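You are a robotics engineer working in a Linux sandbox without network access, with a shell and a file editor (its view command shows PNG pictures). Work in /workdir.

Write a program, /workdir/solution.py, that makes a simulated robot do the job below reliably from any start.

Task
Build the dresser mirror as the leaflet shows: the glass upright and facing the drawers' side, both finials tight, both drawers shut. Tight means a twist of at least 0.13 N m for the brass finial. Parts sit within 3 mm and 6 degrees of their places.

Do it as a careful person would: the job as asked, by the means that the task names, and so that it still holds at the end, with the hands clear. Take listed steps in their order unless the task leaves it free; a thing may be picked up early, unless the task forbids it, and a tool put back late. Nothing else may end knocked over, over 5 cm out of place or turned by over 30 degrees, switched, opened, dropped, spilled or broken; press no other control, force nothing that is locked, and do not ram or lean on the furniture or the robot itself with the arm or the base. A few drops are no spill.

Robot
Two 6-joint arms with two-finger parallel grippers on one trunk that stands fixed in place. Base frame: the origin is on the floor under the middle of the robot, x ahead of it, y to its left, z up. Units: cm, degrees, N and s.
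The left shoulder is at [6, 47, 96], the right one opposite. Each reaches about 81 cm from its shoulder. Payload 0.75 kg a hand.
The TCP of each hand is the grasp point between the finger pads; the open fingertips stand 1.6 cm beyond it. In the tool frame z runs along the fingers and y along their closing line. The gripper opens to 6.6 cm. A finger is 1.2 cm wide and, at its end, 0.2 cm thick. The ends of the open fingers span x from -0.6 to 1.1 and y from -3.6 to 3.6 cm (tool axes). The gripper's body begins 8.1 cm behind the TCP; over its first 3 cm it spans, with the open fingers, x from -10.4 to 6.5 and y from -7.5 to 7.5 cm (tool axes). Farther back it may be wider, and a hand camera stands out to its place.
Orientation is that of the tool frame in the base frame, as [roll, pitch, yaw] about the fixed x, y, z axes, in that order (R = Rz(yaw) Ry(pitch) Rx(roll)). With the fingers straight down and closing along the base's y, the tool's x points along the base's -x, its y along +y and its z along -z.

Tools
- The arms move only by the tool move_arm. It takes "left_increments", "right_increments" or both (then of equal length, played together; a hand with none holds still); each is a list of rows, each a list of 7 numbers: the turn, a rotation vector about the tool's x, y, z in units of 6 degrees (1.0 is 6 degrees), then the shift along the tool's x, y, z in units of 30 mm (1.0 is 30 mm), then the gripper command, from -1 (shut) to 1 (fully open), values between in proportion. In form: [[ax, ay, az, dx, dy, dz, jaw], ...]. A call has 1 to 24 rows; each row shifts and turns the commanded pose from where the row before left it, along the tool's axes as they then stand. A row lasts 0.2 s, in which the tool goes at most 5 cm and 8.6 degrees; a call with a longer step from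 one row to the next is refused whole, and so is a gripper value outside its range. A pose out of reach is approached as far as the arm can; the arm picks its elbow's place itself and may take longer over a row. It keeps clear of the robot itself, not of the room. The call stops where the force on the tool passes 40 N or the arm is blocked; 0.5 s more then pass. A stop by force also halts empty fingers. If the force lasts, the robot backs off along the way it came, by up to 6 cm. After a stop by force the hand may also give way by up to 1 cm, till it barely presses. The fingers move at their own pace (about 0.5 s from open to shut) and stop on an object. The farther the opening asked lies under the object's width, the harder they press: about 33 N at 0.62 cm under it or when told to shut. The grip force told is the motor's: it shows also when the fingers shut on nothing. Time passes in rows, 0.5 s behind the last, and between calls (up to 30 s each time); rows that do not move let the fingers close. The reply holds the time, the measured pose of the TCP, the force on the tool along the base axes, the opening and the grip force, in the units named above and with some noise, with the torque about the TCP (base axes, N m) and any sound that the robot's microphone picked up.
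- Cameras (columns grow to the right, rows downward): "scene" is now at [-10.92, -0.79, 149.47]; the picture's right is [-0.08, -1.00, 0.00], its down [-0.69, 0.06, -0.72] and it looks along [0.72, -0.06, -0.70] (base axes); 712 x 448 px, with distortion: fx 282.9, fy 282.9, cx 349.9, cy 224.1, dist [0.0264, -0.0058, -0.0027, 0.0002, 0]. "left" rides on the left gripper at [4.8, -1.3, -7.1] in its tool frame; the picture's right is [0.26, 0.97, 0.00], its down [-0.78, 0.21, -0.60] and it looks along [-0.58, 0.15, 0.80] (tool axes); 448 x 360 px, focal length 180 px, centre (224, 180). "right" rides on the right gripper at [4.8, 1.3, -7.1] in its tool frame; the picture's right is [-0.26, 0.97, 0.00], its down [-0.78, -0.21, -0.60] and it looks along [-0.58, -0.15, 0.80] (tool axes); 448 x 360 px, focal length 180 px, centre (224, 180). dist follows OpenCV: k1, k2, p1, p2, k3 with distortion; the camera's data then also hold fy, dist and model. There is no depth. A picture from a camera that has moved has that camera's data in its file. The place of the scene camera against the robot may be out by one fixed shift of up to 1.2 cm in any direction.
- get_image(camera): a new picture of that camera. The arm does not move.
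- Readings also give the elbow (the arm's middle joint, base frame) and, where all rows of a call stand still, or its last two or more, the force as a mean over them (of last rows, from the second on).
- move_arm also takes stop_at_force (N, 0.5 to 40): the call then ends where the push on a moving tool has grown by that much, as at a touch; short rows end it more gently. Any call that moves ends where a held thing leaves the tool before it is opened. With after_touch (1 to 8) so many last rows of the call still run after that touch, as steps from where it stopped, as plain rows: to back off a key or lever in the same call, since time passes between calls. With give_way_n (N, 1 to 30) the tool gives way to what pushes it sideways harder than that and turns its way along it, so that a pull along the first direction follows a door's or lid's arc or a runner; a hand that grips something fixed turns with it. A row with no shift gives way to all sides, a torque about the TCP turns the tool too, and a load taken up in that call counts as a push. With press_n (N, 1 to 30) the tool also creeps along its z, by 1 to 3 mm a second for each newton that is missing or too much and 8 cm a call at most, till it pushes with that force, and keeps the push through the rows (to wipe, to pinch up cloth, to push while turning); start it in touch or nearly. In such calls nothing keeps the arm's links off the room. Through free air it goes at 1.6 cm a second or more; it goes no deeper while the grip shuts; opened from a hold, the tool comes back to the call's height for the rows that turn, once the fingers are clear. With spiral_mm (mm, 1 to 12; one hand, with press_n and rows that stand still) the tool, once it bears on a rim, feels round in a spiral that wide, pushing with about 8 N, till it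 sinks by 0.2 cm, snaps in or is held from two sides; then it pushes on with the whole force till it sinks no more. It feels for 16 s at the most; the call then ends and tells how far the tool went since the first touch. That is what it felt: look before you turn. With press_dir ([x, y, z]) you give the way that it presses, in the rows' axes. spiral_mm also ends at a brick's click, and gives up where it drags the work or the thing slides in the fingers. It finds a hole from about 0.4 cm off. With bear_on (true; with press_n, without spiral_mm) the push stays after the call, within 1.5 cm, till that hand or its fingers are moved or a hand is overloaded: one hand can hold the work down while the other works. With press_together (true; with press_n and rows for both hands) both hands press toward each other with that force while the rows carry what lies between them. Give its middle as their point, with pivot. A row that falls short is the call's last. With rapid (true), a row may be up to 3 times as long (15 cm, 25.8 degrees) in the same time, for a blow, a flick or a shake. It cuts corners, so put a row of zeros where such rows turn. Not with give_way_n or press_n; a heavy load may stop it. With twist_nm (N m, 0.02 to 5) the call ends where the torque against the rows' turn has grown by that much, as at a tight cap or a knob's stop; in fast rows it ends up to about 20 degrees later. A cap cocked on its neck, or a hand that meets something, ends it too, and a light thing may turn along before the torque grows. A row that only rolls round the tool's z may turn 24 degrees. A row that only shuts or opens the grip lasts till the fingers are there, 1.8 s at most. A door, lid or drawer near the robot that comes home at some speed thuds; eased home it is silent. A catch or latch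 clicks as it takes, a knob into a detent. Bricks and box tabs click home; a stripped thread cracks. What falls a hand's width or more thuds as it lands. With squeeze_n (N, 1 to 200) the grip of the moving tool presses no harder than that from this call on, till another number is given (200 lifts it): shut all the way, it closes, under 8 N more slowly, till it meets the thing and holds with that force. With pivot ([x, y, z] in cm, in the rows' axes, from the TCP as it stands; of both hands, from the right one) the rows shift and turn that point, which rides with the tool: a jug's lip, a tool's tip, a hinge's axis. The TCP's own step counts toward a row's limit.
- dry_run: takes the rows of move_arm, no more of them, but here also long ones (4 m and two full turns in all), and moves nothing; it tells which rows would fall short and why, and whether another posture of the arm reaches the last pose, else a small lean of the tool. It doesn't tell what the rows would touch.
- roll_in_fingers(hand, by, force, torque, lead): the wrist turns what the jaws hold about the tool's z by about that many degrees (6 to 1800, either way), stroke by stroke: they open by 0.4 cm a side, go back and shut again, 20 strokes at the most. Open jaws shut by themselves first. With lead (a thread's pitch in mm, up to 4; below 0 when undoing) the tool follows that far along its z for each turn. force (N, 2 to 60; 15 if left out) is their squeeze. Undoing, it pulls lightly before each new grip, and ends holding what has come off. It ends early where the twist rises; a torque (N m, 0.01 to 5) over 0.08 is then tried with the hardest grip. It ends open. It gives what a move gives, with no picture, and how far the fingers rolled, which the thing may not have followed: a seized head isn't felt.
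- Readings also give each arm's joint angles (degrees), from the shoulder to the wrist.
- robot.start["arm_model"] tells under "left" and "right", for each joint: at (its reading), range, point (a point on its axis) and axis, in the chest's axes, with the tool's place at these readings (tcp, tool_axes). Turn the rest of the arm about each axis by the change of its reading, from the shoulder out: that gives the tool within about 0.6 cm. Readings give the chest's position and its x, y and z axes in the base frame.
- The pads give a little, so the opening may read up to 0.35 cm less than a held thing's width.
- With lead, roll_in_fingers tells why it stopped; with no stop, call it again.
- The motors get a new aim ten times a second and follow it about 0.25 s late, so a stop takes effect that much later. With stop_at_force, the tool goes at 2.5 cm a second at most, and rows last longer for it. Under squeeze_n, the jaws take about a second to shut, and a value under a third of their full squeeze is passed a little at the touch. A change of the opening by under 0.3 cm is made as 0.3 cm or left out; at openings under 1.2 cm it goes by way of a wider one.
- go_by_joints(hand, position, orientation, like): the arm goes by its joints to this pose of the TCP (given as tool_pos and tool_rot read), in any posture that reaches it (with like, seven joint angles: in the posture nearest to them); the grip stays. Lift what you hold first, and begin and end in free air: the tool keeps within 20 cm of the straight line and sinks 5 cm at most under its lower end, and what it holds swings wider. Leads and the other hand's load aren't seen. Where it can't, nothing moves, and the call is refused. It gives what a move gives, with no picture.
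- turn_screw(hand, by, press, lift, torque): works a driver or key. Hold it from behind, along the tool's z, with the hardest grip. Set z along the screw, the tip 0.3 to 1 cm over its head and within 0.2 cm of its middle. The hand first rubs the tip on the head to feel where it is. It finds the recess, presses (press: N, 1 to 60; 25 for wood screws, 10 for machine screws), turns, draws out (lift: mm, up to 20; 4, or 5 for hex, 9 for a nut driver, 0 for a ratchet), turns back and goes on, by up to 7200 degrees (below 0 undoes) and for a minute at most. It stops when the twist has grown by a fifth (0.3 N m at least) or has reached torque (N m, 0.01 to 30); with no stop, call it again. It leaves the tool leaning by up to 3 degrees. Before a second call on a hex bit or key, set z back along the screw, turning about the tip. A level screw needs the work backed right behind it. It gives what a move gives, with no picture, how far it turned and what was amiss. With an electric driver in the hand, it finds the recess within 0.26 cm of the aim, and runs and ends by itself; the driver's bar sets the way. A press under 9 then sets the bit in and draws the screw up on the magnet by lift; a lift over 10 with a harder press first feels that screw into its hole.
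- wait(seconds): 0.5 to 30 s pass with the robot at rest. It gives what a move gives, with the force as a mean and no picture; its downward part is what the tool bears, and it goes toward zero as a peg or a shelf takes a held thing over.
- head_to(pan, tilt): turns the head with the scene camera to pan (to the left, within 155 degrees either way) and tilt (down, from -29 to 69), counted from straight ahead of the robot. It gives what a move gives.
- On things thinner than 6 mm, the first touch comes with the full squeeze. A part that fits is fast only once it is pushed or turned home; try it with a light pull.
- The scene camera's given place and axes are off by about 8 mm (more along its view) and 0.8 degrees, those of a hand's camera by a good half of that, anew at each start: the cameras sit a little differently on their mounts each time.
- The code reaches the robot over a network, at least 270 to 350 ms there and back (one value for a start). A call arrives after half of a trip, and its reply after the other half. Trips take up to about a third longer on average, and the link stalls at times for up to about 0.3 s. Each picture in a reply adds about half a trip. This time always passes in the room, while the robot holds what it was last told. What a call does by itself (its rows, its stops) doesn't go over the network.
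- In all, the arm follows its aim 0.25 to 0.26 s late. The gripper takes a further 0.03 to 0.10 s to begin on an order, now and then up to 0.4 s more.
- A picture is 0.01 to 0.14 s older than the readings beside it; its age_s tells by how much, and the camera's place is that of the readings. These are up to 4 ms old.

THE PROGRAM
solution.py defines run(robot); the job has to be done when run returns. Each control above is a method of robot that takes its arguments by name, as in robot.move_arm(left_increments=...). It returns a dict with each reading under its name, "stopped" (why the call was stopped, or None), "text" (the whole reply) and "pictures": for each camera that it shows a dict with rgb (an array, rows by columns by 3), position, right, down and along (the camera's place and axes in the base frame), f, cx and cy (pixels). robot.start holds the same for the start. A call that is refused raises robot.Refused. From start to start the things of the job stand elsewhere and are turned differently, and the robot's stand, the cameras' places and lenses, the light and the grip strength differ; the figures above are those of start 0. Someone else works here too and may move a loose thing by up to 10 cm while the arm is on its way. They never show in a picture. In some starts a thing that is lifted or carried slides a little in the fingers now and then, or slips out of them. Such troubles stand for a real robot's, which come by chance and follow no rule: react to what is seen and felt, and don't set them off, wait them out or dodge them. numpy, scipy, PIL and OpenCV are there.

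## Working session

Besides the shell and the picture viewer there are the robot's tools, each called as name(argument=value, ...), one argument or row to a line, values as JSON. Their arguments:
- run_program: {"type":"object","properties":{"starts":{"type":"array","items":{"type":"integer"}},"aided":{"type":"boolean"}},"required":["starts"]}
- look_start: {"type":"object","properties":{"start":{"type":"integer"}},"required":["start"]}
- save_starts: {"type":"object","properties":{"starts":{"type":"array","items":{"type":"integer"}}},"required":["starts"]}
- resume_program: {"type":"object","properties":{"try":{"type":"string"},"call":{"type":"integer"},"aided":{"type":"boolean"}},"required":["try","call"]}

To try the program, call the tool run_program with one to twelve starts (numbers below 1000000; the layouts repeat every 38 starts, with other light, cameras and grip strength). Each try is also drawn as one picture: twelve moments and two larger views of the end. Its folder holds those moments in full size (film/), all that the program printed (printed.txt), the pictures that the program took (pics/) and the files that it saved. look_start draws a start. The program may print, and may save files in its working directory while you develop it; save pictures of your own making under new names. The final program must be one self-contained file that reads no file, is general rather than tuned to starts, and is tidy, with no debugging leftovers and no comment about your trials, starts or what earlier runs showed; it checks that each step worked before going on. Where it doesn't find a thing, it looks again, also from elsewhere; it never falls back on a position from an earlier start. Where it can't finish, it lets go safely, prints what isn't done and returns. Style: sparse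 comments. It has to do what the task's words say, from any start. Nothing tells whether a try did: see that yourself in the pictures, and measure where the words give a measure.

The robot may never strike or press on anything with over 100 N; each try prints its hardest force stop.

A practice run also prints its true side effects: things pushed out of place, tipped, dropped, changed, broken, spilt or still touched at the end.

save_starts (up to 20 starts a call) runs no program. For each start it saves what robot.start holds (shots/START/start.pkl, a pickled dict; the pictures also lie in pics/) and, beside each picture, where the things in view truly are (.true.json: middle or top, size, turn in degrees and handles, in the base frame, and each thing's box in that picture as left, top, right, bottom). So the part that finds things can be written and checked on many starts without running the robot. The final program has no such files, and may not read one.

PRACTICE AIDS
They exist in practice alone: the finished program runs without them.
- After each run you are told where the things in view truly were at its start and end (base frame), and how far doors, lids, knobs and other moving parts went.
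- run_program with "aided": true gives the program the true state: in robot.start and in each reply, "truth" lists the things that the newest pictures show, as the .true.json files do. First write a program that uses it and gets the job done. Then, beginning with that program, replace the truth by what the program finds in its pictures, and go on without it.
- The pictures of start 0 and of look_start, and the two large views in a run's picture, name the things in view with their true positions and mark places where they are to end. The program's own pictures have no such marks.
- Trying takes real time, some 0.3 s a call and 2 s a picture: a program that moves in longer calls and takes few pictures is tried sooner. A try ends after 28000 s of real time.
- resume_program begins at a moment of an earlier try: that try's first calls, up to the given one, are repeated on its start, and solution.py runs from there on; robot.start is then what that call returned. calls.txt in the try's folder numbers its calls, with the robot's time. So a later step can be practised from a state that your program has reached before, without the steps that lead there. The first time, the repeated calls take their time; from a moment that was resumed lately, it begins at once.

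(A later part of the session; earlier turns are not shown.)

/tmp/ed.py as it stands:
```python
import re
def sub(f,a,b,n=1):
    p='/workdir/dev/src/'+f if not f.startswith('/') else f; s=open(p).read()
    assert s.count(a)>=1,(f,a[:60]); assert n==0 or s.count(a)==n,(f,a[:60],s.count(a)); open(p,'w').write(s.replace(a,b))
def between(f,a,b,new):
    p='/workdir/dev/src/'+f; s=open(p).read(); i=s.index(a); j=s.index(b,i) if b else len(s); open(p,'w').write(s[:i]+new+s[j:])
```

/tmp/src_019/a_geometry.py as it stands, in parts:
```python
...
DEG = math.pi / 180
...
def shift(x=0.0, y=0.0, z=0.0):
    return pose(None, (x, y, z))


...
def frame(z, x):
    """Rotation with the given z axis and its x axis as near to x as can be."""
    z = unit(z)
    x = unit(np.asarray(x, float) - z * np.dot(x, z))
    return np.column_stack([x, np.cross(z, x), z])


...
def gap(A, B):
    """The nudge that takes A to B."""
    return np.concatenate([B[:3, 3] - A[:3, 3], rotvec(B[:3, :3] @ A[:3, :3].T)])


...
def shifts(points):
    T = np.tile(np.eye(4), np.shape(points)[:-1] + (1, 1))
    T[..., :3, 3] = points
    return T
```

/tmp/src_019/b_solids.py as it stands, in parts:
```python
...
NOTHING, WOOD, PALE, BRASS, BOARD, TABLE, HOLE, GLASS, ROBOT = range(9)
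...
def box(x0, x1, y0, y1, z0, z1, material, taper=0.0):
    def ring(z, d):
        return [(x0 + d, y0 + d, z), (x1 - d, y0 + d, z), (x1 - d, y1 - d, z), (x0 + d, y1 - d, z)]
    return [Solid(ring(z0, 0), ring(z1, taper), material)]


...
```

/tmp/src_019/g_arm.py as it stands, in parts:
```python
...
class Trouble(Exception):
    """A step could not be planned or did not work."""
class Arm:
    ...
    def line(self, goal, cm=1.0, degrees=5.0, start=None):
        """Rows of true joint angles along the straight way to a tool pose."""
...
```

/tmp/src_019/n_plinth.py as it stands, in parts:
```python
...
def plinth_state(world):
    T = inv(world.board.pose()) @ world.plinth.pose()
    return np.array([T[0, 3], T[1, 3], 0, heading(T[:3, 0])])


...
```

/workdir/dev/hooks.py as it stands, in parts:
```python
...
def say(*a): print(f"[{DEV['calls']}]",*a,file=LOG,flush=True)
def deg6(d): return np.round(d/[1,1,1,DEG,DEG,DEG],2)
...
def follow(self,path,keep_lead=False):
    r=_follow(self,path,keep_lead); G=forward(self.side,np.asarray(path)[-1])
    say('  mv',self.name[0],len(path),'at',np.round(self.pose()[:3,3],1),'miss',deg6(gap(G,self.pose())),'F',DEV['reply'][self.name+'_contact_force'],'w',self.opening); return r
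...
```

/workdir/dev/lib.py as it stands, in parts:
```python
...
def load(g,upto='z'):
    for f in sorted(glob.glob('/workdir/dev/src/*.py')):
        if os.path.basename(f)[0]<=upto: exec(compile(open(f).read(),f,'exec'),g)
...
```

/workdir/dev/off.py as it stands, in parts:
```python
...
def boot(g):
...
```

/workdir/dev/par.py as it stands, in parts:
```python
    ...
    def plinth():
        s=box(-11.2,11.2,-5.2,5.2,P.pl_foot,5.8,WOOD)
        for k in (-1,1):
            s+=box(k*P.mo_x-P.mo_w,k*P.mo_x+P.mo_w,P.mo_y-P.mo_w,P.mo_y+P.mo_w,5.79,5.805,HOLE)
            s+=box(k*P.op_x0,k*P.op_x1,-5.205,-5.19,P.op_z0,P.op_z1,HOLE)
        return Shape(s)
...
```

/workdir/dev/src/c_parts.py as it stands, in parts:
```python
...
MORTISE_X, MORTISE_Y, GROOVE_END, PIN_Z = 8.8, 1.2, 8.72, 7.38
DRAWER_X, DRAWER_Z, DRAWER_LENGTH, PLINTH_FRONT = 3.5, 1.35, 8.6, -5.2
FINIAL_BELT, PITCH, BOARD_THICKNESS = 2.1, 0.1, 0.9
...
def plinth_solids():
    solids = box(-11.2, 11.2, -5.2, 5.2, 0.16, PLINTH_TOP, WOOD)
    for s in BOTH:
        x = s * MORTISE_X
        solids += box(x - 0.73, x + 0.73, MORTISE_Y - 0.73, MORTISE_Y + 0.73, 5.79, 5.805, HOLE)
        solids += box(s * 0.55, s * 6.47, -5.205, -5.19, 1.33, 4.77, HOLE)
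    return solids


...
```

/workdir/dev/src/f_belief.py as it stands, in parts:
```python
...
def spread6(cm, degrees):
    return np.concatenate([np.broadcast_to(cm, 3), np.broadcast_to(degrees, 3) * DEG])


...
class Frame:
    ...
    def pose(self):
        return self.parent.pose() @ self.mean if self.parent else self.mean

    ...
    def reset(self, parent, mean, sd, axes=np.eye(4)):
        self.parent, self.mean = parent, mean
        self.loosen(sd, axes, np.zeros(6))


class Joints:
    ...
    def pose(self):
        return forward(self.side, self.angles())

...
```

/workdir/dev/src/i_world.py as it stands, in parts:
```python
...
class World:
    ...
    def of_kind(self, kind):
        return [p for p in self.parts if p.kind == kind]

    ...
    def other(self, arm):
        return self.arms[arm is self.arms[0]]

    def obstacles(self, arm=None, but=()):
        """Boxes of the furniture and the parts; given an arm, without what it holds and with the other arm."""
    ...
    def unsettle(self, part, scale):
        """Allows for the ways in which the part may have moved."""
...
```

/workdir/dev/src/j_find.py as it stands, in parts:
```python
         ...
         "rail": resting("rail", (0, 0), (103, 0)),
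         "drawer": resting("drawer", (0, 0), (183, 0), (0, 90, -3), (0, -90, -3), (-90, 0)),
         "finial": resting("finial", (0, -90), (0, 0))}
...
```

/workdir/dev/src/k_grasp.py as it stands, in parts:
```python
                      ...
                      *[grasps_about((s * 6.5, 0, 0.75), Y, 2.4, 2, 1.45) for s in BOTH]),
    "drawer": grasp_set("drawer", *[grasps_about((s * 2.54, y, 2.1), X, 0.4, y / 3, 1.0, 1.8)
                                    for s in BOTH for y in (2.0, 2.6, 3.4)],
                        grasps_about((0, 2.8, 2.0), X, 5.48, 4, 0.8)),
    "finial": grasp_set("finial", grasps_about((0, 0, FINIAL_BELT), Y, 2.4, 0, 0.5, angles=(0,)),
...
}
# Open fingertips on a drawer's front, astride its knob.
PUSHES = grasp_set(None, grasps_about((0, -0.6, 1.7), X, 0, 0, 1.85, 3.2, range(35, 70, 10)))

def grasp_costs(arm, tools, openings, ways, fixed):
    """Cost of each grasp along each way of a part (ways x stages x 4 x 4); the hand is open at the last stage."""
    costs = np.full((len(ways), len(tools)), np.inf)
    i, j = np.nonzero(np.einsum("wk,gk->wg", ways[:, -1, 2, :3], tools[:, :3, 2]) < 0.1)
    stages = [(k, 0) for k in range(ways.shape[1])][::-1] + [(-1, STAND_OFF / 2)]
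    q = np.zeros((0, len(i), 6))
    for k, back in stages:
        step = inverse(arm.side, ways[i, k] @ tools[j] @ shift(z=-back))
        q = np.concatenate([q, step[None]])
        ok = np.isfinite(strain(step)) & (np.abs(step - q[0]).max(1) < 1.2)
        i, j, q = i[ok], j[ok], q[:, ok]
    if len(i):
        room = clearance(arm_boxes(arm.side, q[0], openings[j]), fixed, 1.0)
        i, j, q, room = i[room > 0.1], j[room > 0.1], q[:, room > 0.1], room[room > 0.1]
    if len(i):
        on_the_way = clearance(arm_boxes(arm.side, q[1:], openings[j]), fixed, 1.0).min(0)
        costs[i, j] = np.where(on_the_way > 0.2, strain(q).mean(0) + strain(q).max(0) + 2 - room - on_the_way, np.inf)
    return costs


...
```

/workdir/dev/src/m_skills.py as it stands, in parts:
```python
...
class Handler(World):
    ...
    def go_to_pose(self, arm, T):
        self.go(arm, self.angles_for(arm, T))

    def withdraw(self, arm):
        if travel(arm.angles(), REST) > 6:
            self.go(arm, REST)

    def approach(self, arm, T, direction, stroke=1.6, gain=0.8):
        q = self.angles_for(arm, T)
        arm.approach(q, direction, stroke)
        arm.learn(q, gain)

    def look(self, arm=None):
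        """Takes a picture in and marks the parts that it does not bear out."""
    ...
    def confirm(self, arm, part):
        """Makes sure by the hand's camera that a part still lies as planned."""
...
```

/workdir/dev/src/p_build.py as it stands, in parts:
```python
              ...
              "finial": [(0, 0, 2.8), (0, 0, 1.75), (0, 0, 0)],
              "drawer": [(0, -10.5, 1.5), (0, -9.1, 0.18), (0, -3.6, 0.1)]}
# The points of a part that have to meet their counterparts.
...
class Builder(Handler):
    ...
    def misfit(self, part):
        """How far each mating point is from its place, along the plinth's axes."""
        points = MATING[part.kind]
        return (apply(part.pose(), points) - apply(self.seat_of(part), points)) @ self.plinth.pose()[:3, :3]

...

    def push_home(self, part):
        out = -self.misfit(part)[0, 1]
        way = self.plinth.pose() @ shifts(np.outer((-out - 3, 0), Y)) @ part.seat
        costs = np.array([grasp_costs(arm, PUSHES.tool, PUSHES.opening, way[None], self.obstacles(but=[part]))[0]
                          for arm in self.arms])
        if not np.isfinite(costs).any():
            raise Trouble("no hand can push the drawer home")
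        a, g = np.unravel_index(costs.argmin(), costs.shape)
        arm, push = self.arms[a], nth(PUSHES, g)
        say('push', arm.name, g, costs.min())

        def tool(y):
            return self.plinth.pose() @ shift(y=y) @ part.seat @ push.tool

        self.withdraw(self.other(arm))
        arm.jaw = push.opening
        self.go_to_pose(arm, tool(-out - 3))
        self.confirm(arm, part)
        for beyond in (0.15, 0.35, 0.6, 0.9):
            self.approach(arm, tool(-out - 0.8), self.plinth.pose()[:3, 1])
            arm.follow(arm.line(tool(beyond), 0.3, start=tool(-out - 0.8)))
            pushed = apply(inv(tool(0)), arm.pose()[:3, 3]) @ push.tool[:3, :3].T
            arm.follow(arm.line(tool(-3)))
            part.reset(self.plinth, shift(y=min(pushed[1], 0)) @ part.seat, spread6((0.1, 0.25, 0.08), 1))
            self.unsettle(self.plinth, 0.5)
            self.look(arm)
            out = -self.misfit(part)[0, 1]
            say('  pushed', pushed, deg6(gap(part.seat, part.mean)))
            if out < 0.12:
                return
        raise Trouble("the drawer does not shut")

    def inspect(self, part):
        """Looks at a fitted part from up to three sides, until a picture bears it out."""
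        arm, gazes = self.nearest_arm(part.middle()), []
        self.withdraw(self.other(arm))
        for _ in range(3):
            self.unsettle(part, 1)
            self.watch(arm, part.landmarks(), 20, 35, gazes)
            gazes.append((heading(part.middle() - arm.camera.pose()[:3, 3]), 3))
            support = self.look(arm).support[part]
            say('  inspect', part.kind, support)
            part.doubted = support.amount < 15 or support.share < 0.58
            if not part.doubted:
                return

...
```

View /tmp/m.png

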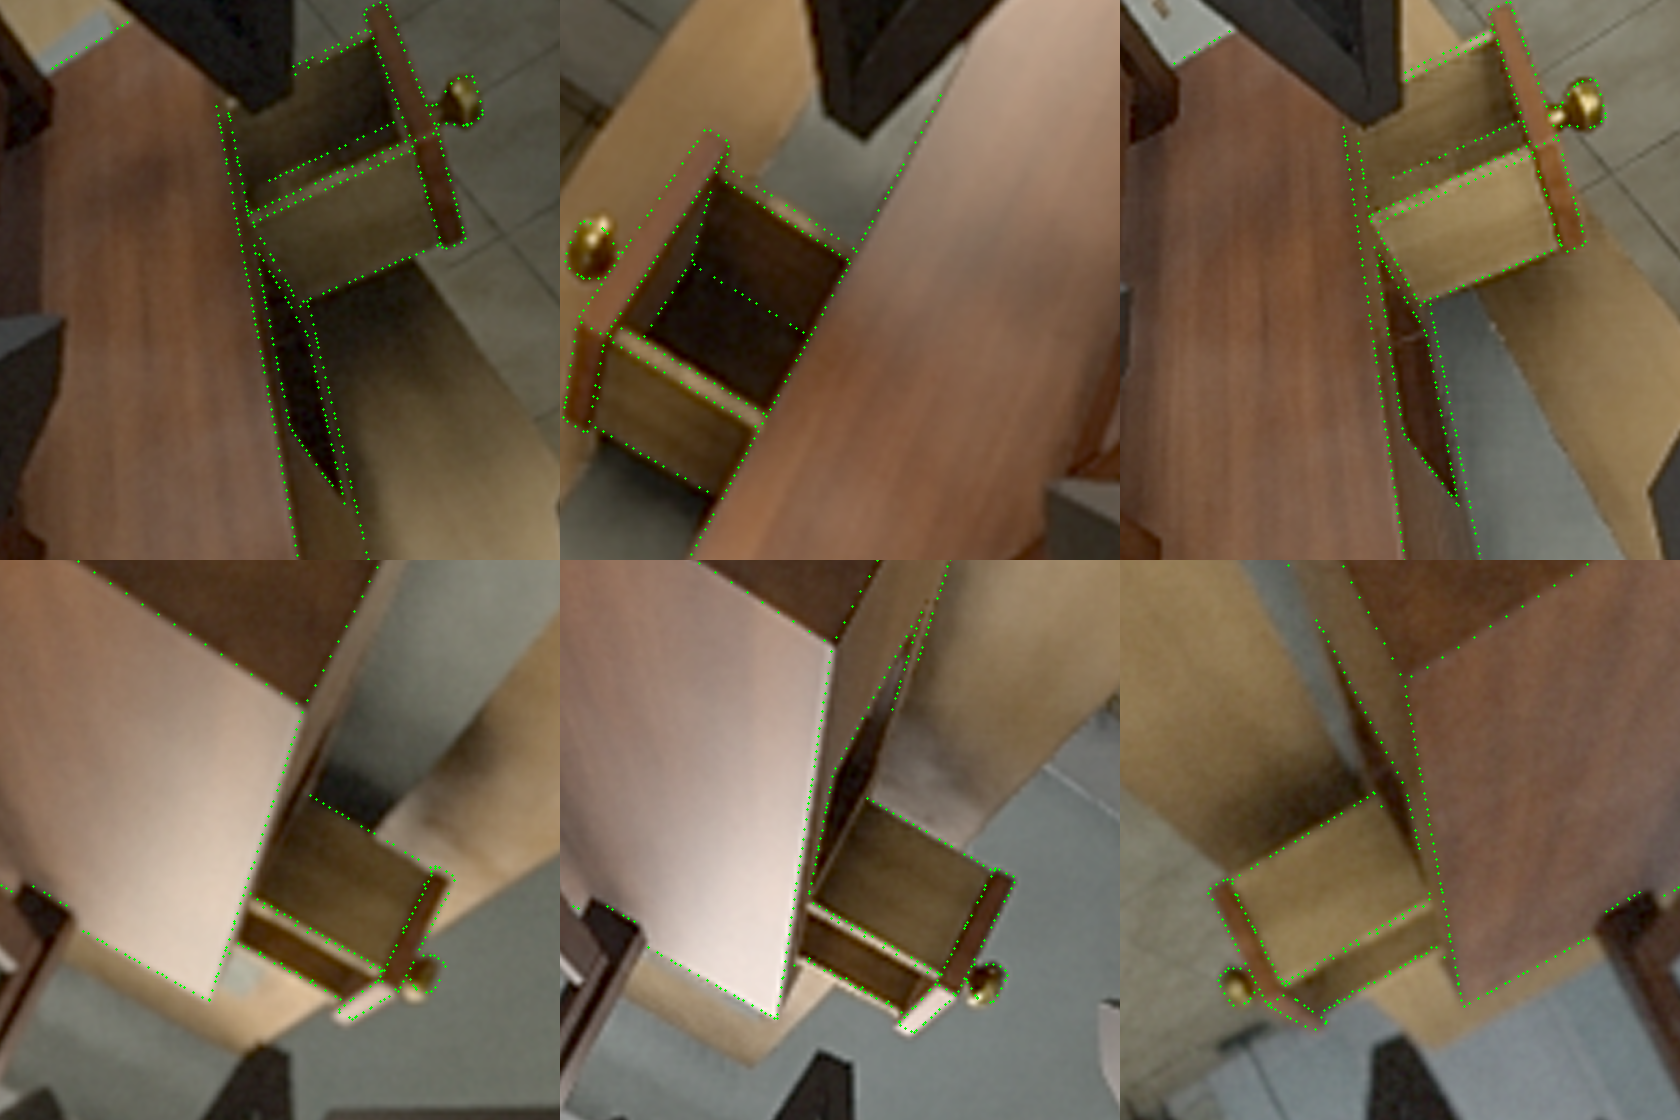

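```bash
cd /workdir/dev; export OMP_NUM_THREADS=1; cat > /tmp/e2.py <<'E'
exec(open('/tmp/ed.py').read())
sub('c_parts.py','= 3.5, 1.35, 8.6, -5.2','= 3.5, 1.4, 8.58, -5.2')
sub('c_parts.py','box(s * 0.55, s * 6.47, -5.205, -5.19, 1.33, 4.77, HOLE)','box(s * 0.52, s * 6.48, -5.205, -5.19, 1.35, 4.77, HOLE)')
sub('j_find.py','(183, 0), (0, 90, -3), (0, -90, -3)','(182.5, 0), (0, 90, -2), (0, -90, -2)')
sub('k_grasp.py','(s * 2.54, y, 2.1)','(s * 2.685, y, 2.1)')
sub('k_grasp.py','X, 5.48, 4, 0.8','X, 5.77, 5, 0.8')
between('k_grasp.py','# Open fingertips','\n\ndef grasp_costs','''# The edges of the open fingers on a drawer's front, astride its knob.
PUSHES = np.array([pose(frame((0, math.sin(a), -math.cos(a)), Y), (0, -0.63, 1.9)) @ shift(-0.81, 0, -1.65)
                   for a in np.radians([11, 15, 7, 20, 3, 26])])
PUSH_OPENING = 3.2
''')
sub('p_build.py','(0, -9.1, 0.18), (0, -3.6, 0.1)','(0, -9.1, 0.14), (0, -3.6, 0.1)')
between('p_build.py','    def push_home','    def inspect','''    def push_home(self, part):
        """Pushes a drawer until the gap behind its front is seen to be closed."""
        way = self.plinth.pose() @ shifts(np.outer((self.misfit(part)[0, 1] - 2.5, 0), Y)) @ part.seat
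        openings, fixed = np.full(len(PUSHES), PUSH_OPENING), self.obstacles(but=[part])
        costs = np.array([grasp_costs(arm, PUSHES, openings, way[None], fixed)[0] for arm in self.arms])
        if not np.isfinite(costs).any():
            raise Trouble("no hand can push the drawer home")
        a, g = np.unravel_index((costs + 0.2 * np.arange(len(PUSHES))).argmin(), costs.shape)
        arm = self.arms[a]
        say('push', arm.name, g, costs.min())

        def tool(y):
            return self.plinth.pose() @ shift(y=y) @ part.seat @ PUSHES[g]

        self.withdraw(self.other(arm))
        arm.jaw = PUSH_OPENING
        self.go_to_pose(arm, way[0] @ PUSHES[g])
        self.confirm(arm, part)
        for beyond in (0.5, 0.8, 1.2):
            start = tool(self.misfit(part)[0, 1] - 0.8)
            self.approach(arm, start, self.plinth.pose()[:3, 1])
            arm.follow(arm.line(tool(beyond), 0.3, start=start), keep_lead=True)
            reached = min(gap(tool(0), arm.pose())[:3] @ self.plinth.pose()[:3, 1], 0)
            say('  pushed', deg6(gap(tool(0), arm.pose())))
            arm.follow(arm.line(tool(reached - 3)))
            part.reset(self.plinth, shift(y=reached - 0.1) @ part.seat, spread6((0.1, 0.3, 0.06), 0.7))
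            self.unsettle(self.plinth, 1)
            self.look(arm)
            say('  shut', deg6(gap(part.seat, part.mean)))
            if self.misfit(part)[0, 1] > -0.15 and not part.doubted:
                return
        raise Trouble("the drawer does not shut")

''')
E
python3 /tmp/e2.py; cat > /tmp/t7.py <<'E'
import sys,re; sys.path.insert(0,'/workdir/dev')
from off import *
boot(globals())
for run in sorted(glob.glob('/workdir/runs/022*')):
    log=open(run+'/log.txt').read(); run=run.split('/')[-1]
    if 'can push' not in log: continue
    n=int(re.findall(r'\[(\d+)\]   released',log)[-1]); w=world_at(run,n); part=[q for q in w.of_kind('drawer') if q.fitted][0]
    way = w.plinth.pose() @ shifts(np.outer((w.misfit(part)[0, 1] - 2.5, 0), Y)) @ part.seat
    print(run,n,w.plinth.pose()[:3,3],round(plinth_state(w)[3]/DEG),[grasp_costs(arm, PUSHES, np.full(len(PUSHES), PUSH_OPENING), way[None], w.obstacles(but=[part]))[0] for arm in w.arms])
E
python3 /tmp/t7.py
```

```text
022_start0 494 [40.85 -2.6  74.72] -11 [array([1.21,  inf, 1.15,  inf,  inf,  inf]), array([1.2 ,  inf, 1.08,  inf,  inf,  inf])]
022_start1 405 [39.51  1.45 74.8 ] 0 [array([0.99,  inf, 1.08,  inf,  inf,  inf]), array([0.99,  inf, 1.08,  inf,  inf,  inf])]
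022_start13 435 [42.52 -0.88 74.98] -11 [array([0.96,  inf, 1.08,  inf,  inf,  inf]), array([0.96,  inf, 1.08,  inf,  inf,  inf])]Traceback (most recent call last):
  File "/tmp/t7.py", line 7, in <module>
    n=int(re.findall(r'\[(\d+)\]   released',log)[-1]); w=world_at(run,n); part=[q for q in w.of_kind('drawer') if q.fitted][0]
                                                          ~~~~~~~~^^^^^^^
  File "/workdir/dev/off.py", line 5, in <lambda>
    g['world_at']=lambda run,n: g['restore'](g['Builder'],Rb(),pickle.load(open(f'/workdir/runs/{run}/ck{n:04d}.pkl','rb')))
                                                                           ~~~~^^^^^^^^^^^^^^^^^^^^^^^^^^^^^^^^^^^^^^^^^^^
FileNotFoundError: [Errno 2] No such file or directory: '/workdir/runs/022_start2/ck0461.pkl'
```

```bash
cd /workdir/dev; export OMP_NUM_THREADS=1; python3 - <<'E'
exec(open('/tmp/ed.py').read())
sub('k_grasp.py','[11, 15, 7, 20, 3, 26]','[11, 9, 13, 7, 16, 4]')
E
cat trk.py | head -20; grep -n "screw\|  finial\|TROUBLE [^n]" ../runs/022_start13/log.txt | cut -c1-150
```

```text
import pickle,glob,sys
run,a,b=sys.argv[1],int(sys.argv[2]),int(sys.argv[3]); names=sys.argv[4].split(','); last=None
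for f in sorted(glob.glob(f'/workdir/runs/{run}/l0*.pkl')):
    n=int(f[-8:-4])
    if a<=n<=b:
        d=pickle.load(open(f,'rb')); s=' '.join(f"{t['name'].split()[-1][:3]}{t['centre']}y{t['yaw']:.0f}t{t['tilt']}" for t in d['truth'] if t['name'].split()[-1] in names).replace(', ',',')
        if s!=last: print(n,s)
        last=s
329:[254]   screw 319 None twist -0.04 2.27 [ 41.55 -12.83 101.61]
331:[256]   finial [[-0.01 -0.01  0.71]] 0.8870693879212791
334:[260]   screw 319 None twist -0.02 2.27 [ 41.52 -12.84 101.61]
336:[262]   finial [[-0.02 -0.02  0.67]] 1.7744198523729817
338:[265]   screw 319 None twist -0.06 2.27 [ 41.66 -12.87 101.67]
340:[267]   finial [[-0.    0.02  0.57]] 2.661746167798964
342:[270]   screw 319 None twist -0.03 2.27 [ 41.54 -12.82 101.45]
344:[272]   finial [[-0.02  0.02  0.5 ]] 3.5479456174451474
346:[275]   screw 319 None twist -0.06 2.27 [ 41.58 -12.77 101.43]
348:[277]   finial [[-0.01  0.01  0.4 ]] 4.43487833457507
351:[280]   screw 319 None twist 0.01 2.27 [ 41.65 -12.88 101.38]
353:[282]   finial [[-0.01  0.02  0.32]] 5.322032033632302
356:[285]   screw 279 stopped in row 22 (right hand): the torque grew by the amount asked; the commanded pose is now the measured one twist 0.18 2.27 
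358:[287]   finial [[-0.    0.03  0.23]] 6.097141345531093
361:[290]   screw 13 stopped in row 6 (right hand): the torque grew by the amount asked; the commanded pose is now the measured one twist -0.02 2.27 [
363:[292]   finial [[-0.01 -0.01  0.18]] 6.132507568303779
425:[337]   screw 319 None twist -0.06 2.31 [ 41.62   5.42 101.8 ]
427:[339]   finial [[-0.57  0.1   0.82]] 0.8857569458068464
430:[342]   screw 319 None twist -0.04 2.27 [ 41.9   6.  101.9]
432:[344]   finial [[-0.   -0.    0.73]] 1.7730531364293058
435:[347] TROUBLE the finial does not screw down
447:[355]   screw 319 None twist -0.03 2.27 [ 42.07   6.38 101.64]
449:[357]   finial [[0.03 0.01 0.64]] 2.65987003460012
451:[360]   screw 319 None twist -0.05 2.31 [ 42.4    6.73 101.73]
453:[362]   finial [[-0.15  0.08  0.58]] 3.5468625131220506
455:[365]   screw 319 None twist -0.02 2.27 [ 42.61   7.09 101.53]
457:[367]   finial [[-0.13  0.05  0.48]] 4.43398826330748
459:[370]   screw 319 None twist -0.05 2.27 [ 42.99   7.57 101.52]
461:[372]   finial [[-0.36  0.15  0.55]] 5.321439023766012
464:[375]   screw 236 stopped in row 18 (left hand): the torque grew by the amount asked; the commanded pose is now the measured one twist 0.26 2.31 [
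466:[377]   finial [[-0.13  0.04  0.7 ]] 5.977433444701493
469:[380]   screw 44 None twist -0.26 2.27 [ 43.65   8.11 101.86]
471:[382]   finial [[ 0.05 -0.01  0.72]] 6.1000036244789895
474:[385]   screw 6 stopped in row 3 (left hand): the torque grew by the amount asked; the commanded pose is now the measured one twist 0.18 2.31 [ 44
476:[387]   finial [[0.02 0.   0.67]] 6.115864260169206
479:[390]   screw 12 stopped in row 5 (left hand): the torque grew by the amount asked; the commanded pose is now the measured one twist 0.15 2.27 [ 4
481:[392]   finial [[0.06 0.07 0.58]] 6.1483268301613645
```

```bash
cd /workdir/dev; export OMP_NUM_THREADS=1; for s in 0 1 2 3 4 7 13 20 31; do echo "== $s"; python3 - <<E
import re,pickle,glob
log=open('/workdir/runs/022_start$s/log.txt').read()
ns=[int(n) for n in re.findall(r'\[(\d+)\]   finial',log)]
sc=re.findall(r'screw (\d+) (\w+).*?twist (\S+)',log); arms=[re.findall(r'\[%d\] look (\w)'%n,log)[-1] for n in ns]
out=''
for n,a,s in zip(ns,arms,sc):
    t=pickle.load(open('/workdir/runs/022_start$s/l%04d.pkl'%n,'rb'))['truth']
    f=[x for x in t if 'finial' in x['name'] and x['centre'][2]>99]; f=(max if a=='l' else min)(f,key=lambda x:x['centre'][1])
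    u=[x for x in t if 'upright' in x['name']]; u=min(u,key=lambda x:abs(x['centre'][1]-f['centre'][1]))
    out+=f"{a}{s[0]}{'!' if s[1]!='None' else ''}({f['centre'][0]},{f['centre'][1]},{f['centre'][2]-100:.1f}|{u['centre'][2]-89.1:.1f}) "
print(out)
E
done
```

```text
== 0
l319(42.9,7.7,0.8|0.0) l319(42.9,7.7,0.7|0.0) l319(42.9,7.7,0.6|0.0) l319(42.9,7.7,0.5|0.0) l320(42.9,7.7,0.4|0.0) l319(42.9,7.7,0.3|0.0) l269!(42.9,7.7,0.2|0.0) l3!(42.9,7.7,0.2|0.0) r319(42.8,-10.2,0.8|0.1) r319(42.5,-10.5,0.7|0.1) r319(41.9,-11.0,0.6|0.0) r319(41.8,-11.3,0.5|0.0) r319(41.5,-11.5,0.4|0.1) r319(40.8,-11.8,0.3|0.1) r274!(40.2,-12.1,0.2|0.0) r10!(40.2,-12.1,0.2|0.0) 
== 1
r319(40.3,-9.0,0.8|0.0) r320(40.3,-9.0,0.7|0.0) r319(40.3,-9.0,0.6|0.0) r319(40.3,-9.0,0.5|0.0) r320(40.3,-9.0,0.4|0.0) r319(40.3,-9.0,0.3|0.0) r269!(40.3,-9.0,0.2|0.0) r5!(40.3,-9.0,0.2|0.0) l319(40.7,9.0,0.8|0.0) l319(40.7,9.4,0.7|0.0) l320(40.7,9.6,0.6|0.1) l319(40.8,9.7,0.5|0.1) l319(40.9,10.0,0.4|0.1) l319(40.9,10.3,0.3|0.1) l257!(40.9,10.6,0.5|0.3) l8!(40.8,10.6,0.5|0.3) 
== 2
r319(39.8,-7.7,0.8|0.0) r319(39.8,-7.7,0.7|0.0) r319(39.8,-7.7,0.6|0.0) r319(39.8,-7.7,0.5|0.0) r319(39.8,-7.7,0.4|0.0) r319(39.8,-7.7,0.3|0.0) r276!(39.8,-7.7,0.2|0.0) r3!(39.9,-7.7,0.2|0.1) l319(39.7,9.9,0.8|0.1) l319(39.7,10.2,0.7|0.1) l320(39.7,10.2,0.6|0.1) l320(39.7,10.3,0.5|0.1) l319(39.7,10.5,0.4|0.1) l320(39.5,10.7,0.3|0.1) l266!(39.6,10.9,0.6|0.4) l1!(39.7,11.3,0.2|0.0) 
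== 3
r320(42.6,-9.3,0.8|0.0) r319(42.6,-9.3,0.7|0.0) r320(42.6,-9.3,0.6|0.0) r319(42.7,-9.3,0.5|0.0) r319(42.6,-9.3,0.4|0.0) r320(42.6,-9.3,0.3|0.0) r273!(42.6,-9.3,0.2|0.0) r7!(42.6,-9.3,0.2|0.0) l319(43.1,8.7,0.8|0.0) l319(43.1,8.5,0.7|0.1) l320(43.2,8.9,0.6|0.1) l320(43.4,9.1,0.5|0.1) l319(43.4,9.1,0.4|0.1) l319(43.6,9.7,0.3|0.1) l260!(43.6,9.7,0.6|0.5) l13!(43.7,9.8,0.6|0.4) 
== 4
r320(40.4,-8.7,0.8|0.0) r319(40.4,-8.7,0.7|0.0) r320(40.4,-8.7,0.6|0.0) r320(40.4,-8.7,0.5|0.0) r319(40.4,-8.7,0.4|0.0) r320(40.4,-8.7,0.3|0.0) r279!(40.4,-8.7,0.2|0.0) r11!(40.3,-8.7,0.2|0.0) l319(41.5,9.4,0.8|0.1) l320(41.6,9.7,0.7|0.0) l319(41.6,10.0,0.6|0.0) l320(41.6,10.2,0.5|0.1) l320(41.6,10.5,0.4|0.1) l319(41.6,10.8,0.3|0.1) l253!(41.9,11.2,0.8|0.6) l7!(41.9,11.1,0.7|0.5) l9!(41.9,11.1,0.7|0.5) 
== 7
r319(39.4,-7.3,0.8|0.0) r319(39.4,-7.3,0.7|0.0) r319(39.4,-7.3,0.6|0.0) r319(39.4,-7.3,0.5|0.0) r319(39.4,-7.3,0.4|0.0) r319(39.4,-7.3,0.3|0.0) r279!(39.4,-7.3,0.2|0.0) r12!(39.4,-7.3,0.2|0.0) l319(39.9,10.4,0.8|0.1) l320(39.9,10.4,0.7|0.1) l319(39.8,10.8,0.6|0.0) l319(39.8,11.1,0.5|0.1) l319(39.8,11.1,0.4|0.1) l319(39.7,11.4,0.3|0.1) l236!(39.7,11.4,0.7|0.5) l25!(39.6,11.4,0.7|0.5) 
== 13
r319(42.0,-12.6,0.8|0.0) r319(42.0,-12.6,0.7|0.0) r319(42.0,-12.6,0.6|0.0) r319(42.0,-12.6,0.5|0.0) r319(42.0,-12.6,0.4|0.0) r319(42.0,-12.6,0.3|0.0) r279!(42.0,-12.6,0.2|0.0) r13!(42.0,-12.6,0.2|0.0) l319(42.6,5.7,0.8|0.0) l319(42.9,6.3,0.7|0.0) l319(42.9,6.3,0.6|0.1) l319(43.4,6.9,0.5|0.0) l319(43.5,7.1,0.4|0.1) l319(43.8,7.5,0.3|0.1) l236!(43.8,7.5,0.8|0.6) l44(45.2,7.5,0.7|0.5) l6!(45.1,7.5,0.6|0.4) l12!(45.6,7.3,0.6|0.4) 
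== 20
r319(42.2,-6.6,0.8|0.0) r319(42.2,-6.5,0.7|0.0) r319(42.2,-6.5,0.6|0.0) r319(42.1,-6.5,0.5|0.0) r319(42.1,-6.5,0.4|0.0) r319(42.2,-6.5,0.3|0.0) r290!(42.1,-6.5,0.2|0.0) r5!(42.1,-6.5,0.2|0.0) l320(41.5,11.1,0.8|0.0) l320(41.5,11.3,0.7|0.0) l320(41.4,11.4,0.6|0.1) l319(41.4,11.6,0.5|0.0) l319(41.0,11.9,0.4|0.0) l319(40.8,12.3,0.3|0.0) l262!(40.7,12.5,0.7|0.5) l2!(40.8,12.5,0.7|0.5) 
== 31
r319(40.4,-6.8,0.8|0.0) r319(40.4,-6.8,0.7|0.0) r320(40.4,-6.8,0.6|0.0) r319(40.4,-6.8,0.5|0.0) r319(40.4,-6.8,0.4|0.0) r320(40.4,-6.8,0.3|0.0) r277!(40.4,-6.8,0.2|0.0) r11!(40.4,-6.8,0.2|0.0) l320(40.4,10.8,0.8|0.1) l320(40.5,10.9,0.7|0.1) l320(40.5,10.9,0.6|0.1) l320(40.5,11.0,0.5|0.1) l319(40.4,11.3,0.4|0.1) l319(40.3,11.7,0.3|0.1) l270!(40.3,12.4,0.2|0.0) l3!(40.3,12.3,0.2|0.0) 
```

```bash
cd /workdir/dev; export OMP_NUM_THREADS=1; grep -n "  finial" ../runs/022_start4/log.txt | awk -F'[][]' '{printf "%s ",$2}'; echo; python3 trk.py 022_start4 290 480 plinth,upright,rail,mirror | cut -c1-200 | head -24; ./lg 022_start4 372 400 "CHECK" 160 | head -40
```

```text
279 284 289 294 299 304 309 314 358 363 368 373 378 383 388 401 406 
294 pli[39.7,0.2,77.8]y-94t0 upr[41.5,8.9,89.2]y-94t0 upr[40.4,-8.7,89.1]y84t0 mir[41.0,0.2,89.5]y-94t0 rai[40.9,0.1,99.0]y86t0
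299 pli[39.7,0.2,77.8]y-94t0 upr[41.5,8.9,89.2]y-94t0 upr[40.4,-8.7,89.1]y85t0 mir[41.0,0.2,89.5]y-94t0 rai[40.9,0.1,99.0]y86t0
304 pli[39.7,0.2,77.8]y-94t0 upr[41.5,8.9,89.2]y-94t0 upr[40.4,-8.7,89.1]y84t0 mir[41.0,0.2,89.5]y-94t0 rai[40.9,0.1,99.0]y86t0
309 pli[39.7,0.2,77.8]y-94t0 upr[41.4,8.8,89.2]y-94t0 upr[40.4,-8.7,89.1]y86t0 mir[40.9,0.1,89.4]y-93t0 rai[40.9,0.1,99.0]y86t0
314 pli[39.7,0.2,77.8]y-94t0 upr[41.5,8.8,89.1]y-94t0 upr[40.3,-8.7,89.1]y85t0 mir[40.9,0.1,89.4]y-94t0 rai[40.9,0.1,99.0]y85t0
339 pli[39.7,0.2,77.8]y-94t0 upr[41.4,8.8,89.2]y-94t0 upr[40.3,-8.7,89.1]y86t0 mir[40.9,0.1,89.4]y-94t0 rai[40.9,0.1,99.0]y86t0
340 pli[39.7,0.2,77.8]y-94t0 upr[41.4,8.9,89.2]y-94t0 upr[40.3,-8.7,89.1]y86t0 mir[40.9,0.1,89.4]y-94t0 rai[40.9,0.1,99.0]y86t0
343 pli[39.7,0.2,77.8]y-94t0 upr[41.4,8.9,89.2]y-94t0 upr[40.3,-8.7,89.1]y86t0 mir[40.9,0.2,89.4]y-94t0 rai[40.9,0.1,99.0]y86t0
347 pli[39.7,0.2,77.8]y-94t0 upr[41.4,8.9,89.2]y-94t0 upr[40.4,-8.7,89.1]y86t0 mir[40.9,0.2,89.4]y-94t0 rai[40.9,0.1,99.0]y86t0
358 pli[39.8,0.7,77.8]y-93t0 upr[41.5,9.4,89.2]y-94t0 upr[40.5,-8.2,89.1]y87t0 mir[41.0,0.7,89.4]y-93t0 rai[40.9,0.6,99.0]y87t0
363 pli[39.8,1.0,77.8]y-93t0 upr[41.5,9.7,89.1]y-94t0 upr[40.6,-7.8,89.1]y87t0 mir[41.1,1.0,89.4]y-93t0 rai[40.9,0.9,99.0]y87t0
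368 pli[39.9,1.3,77.8]y-93t0 upr[41.6,10.0,89.1]y-94t0 upr[40.6,-7.6,89.1]y86t0 mir[41.1,1.2,89.4]y-93t0 rai[41.0,1.2,99.0]y87t0
373 pli[39.9,1.5,77.8]y-93t0 upr[41.6,10.2,89.2]y-94t0 upr[40.7,-7.3,89.1]y87t0 mir[41.2,1.4,89.4]y-93t0 rai[41.0,1.5,99.0]y87t0
378 pli[40.0,1.9,77.8]y-93t0 upr[41.6,10.5,89.2]y-94t0 upr[40.8,-7.0,89.1]y87t0 mir[41.2,1.7,89.4]y-93t0 rai[41.1,1.8,99.0]y87t0
383 pli[40.0,2.2,77.8]y-93t0 upr[41.6,10.9,89.2]y-94t0 upr[40.8,-6.6,89.1]y87t0 mir[41.2,2.1,89.4]y-93t0 rai[41.1,2.1,99.0]y87t0
388 pli[40.0,2.6,77.8]y-92t0 upr[41.7,11.2,89.7]y-94t1 upr[41.0,-6.4,89.5]y87t1 mir[41.4,2.4,89.9]y-92t1 rai[41.4,2.2,99.4]y88t1
401 pli[40.0,2.6,77.8]y-92t0 upr[41.7,11.2,89.6]y-94t1 upr[41.0,-6.4,89.4]y88t1 mir[41.4,2.4,89.8]y-92t1 rai[41.4,2.2,99.4]y88t1
406 pli[40.0,2.6,77.8]y-92t0 upr[41.7,11.2,89.6]y-94t1 upr[41.0,-6.5,89.4]y88t1 mir[41.4,2.4,89.8]y-92t1 rai[41.4,2.2,99.3]y88t1
430 pli[40.0,2.6,77.8]y-92t0 upr[41.7,11.2,89.5]y-94t1 upr[41.0,-6.4,89.3]y88t1 mir[41.4,2.4,89.7]y-92t1 rai[41.4,2.2,99.2]y88t1
440 pli[40.0,2.6,77.8]y-92t0 upr[41.7,11.2,89.4]y-94t1 upr[41.0,-6.4,89.3]y88t1 mir[41.4,2.4,89.6]y-92t1 rai[41.4,2.2,99.2]y88t1
470 pli[40.0,2.6,77.8]y-92t0 upr[41.7,11.2,89.4]y-94t1 upr[41.0,-6.4,89.2]y88t1 mir[41.4,2.4,89.6]y-92t1 rai[41.4,2.2,99.2]y88t1
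471 pli[40.0,2.6,77.8]y-92t0 upr[41.7,11.2,89.4]y-94t1 upr[41.0,-6.4,89.2]y88t1 mir[41.4,2.4,89.6]y-92t1 rai[41.4,2.3,99.1]y88t1
473 pli[40.0,2.6,77.8]y-92t0 upr[41.7,11.3,89.3]y-94t1 upr[41.0,-6.4,89.2]y88t1 mir[41.4,2.4,89.5]y-92t1 rai[41.4,2.3,99.1]y88t1
478 pli[40.0,2.5,77.8]y-92t0 upr[41.7,11.3,89.2]y-94t0 upr[41.0,-6.4,89.2]y88t1 mir[41.4,2.4,89.5]y-92t1 rai[41.3,2.4,99.0]y88t1
[373] look left boa:0.96/254 pli:0.84/63 mir:0.54/31 upr:0.95/17 rai:0.88/120 dra:0.70/17 dra:0.95/211 fin:0.88/80  pli err[-0.4  0.1 -0.3] t0
[373]   finial [[-0.07 -0.02  0.51]] 3.5490104324262552
[375]   mv l 12 at [ 41.2  10.5 101. ] miss [-0.04 -0.09  0.07  0.1   0.09  0.  ] F [11.5, -11.7, 4.1] w 4.77
[376]   screw 320 None twist -0.04 2.29 [ 41.05  10.53 100.97]
[378] look left boa:0.95/248 pli:0.82/65 mir:0.81/52 upr:0.91/14 rai:0.84/104 dra:0.65/18 dra:0.92/218 fin:0.90/82  pli err[-0.4 -0.1 -0.3] t0
[378]   finial [[-0.08 -0.01  0.43]] 4.43705475999089
[380]   mv l 12 at [ 41.2  10.9 100.9] miss [-0.02 -0.01 -0.04 -0.13  0.04 -0.1 ] F [12.1, -11.7, 5.0] w 4.77
[381]   screw 319 None twist -0.05 2.29 [ 41.22  10.84 100.97]
[383] look left mir:0.34/61 boa:0.97/258 pli:1.00/54 upr:0.93/13 rai:0.86/126 dra:0.74/19 dra:0.94/206 fin:0.93/85  pli err[-0.4  0.2 -0.3] t0
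[383]   finial [[0.04 0.01 0.26]] 5.324094775114366
[385]   mv l 12 at [ 41.3  11.3 100.7] miss [ 0.01 -0.03 -0.01 -0.16  0.05 -0.23] F [11.7, -12.0, 4.2] w 4.77
[386] move_arm  | stopped in row 20 (left hand): the torque grew by the amount asked; the commanded pose is now the measured one 
[386]   screw 253 stopped in row 20 (left hand): the torque grew by the amount asked; the commanded pose is now the measured one twist 0.25 2.26 [ 41.31  11.16 
[388] look left fin:0.35/84 upr:0.06/15 boa:0.93/260 pli:0.86/63 mir:0.71/73 rai:0.84/127 dra:0.85/29 dra:0.94/215  pli err[-0.3 -0.1 -0.3] t0
[388]   finial [[0.   0.   0.18]] 6.028240545233446
[389]   jaw l 4.8 -> 4.77 0.0 [ 41.29  11.23 103.38]
[391]   mv l 4 at [ 41.2  11.2 106.3] miss [-0.05 -0.02 -0.03  0.03  0.1   0.05] F [-11.1, 11.6, -7.9] w 4.77
[391] TROUBLE the finial does not screw down
[392]   mv l 11 at [ 33.3   7.1 108.2] miss [-0.04 -0.07 -0.03 -0.11  0.    0.01] F [4.4, -14.9, 3.5] w 6.59
[393] look left boa:0.97/275 pli:0.63/123 mir:0.96/113 upr:0.82/76 rai:0.90/85 dra:0.91/92 fin:0.90/88  pli err[-0.3 -0.1 -0.3] t0
[393]   inspect finial Support(share=np.float64(0.9003397508493771), amount=np.float64(88.3), merit=np.float32(25.234184))
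[394]   mv l 12 at [ 41.4  11.5 106.1] miss [ 0.02 -0.06  0.17 -0.39 -0.15 -0.03] F [-8.8, 7.4, -4.1] w 4.77
[395] look left boa:0.97/280 pli:1.00/78 mir:0.95/17 upr:0.90/12 rai:0.95/121 dra:0.81/45 dra:0.91/202 fin:0.97/65  pli err[-0.2  0.  -0.3] t0
[396]   mv l 12 at [ 41.5  11.6 103. ] miss [ 0.06 -0.02 -0.03 -0.13 -0.05  0.19] F [9.6, -9.6, 3.9] w 4.77
[397] look left boa:0.98/200 pli:1.00/63 mir:0.61/85 upr:0.87/27 rai:0.81/103 dra:0.94/39 dra:0.93/223 fin:0.99/85  pli err[-0.2  0.  -0.3] t0
[397]   near [0.06 0.02 0.07]
[398]   mv l 6 at [ 41.4  11.6 100.8] miss [-0.03 -0.04 -0.05 -0.13 -0.17 -0.22] F [11.0, -11.1, 3.8] w 4.77
[398]   reached [0.02 0.05 0.05]
[399] move_arm  | stopped in row 4 (left hand): the torque grew by the amount asked; the commanded pose is now the measured one 
[399]   screw 7 stopped in row 4 (left hand): the torque grew by the amount asked; the commanded pose is now the measured one twist 0.23 2.26 [ 41.45  11.72 100
```

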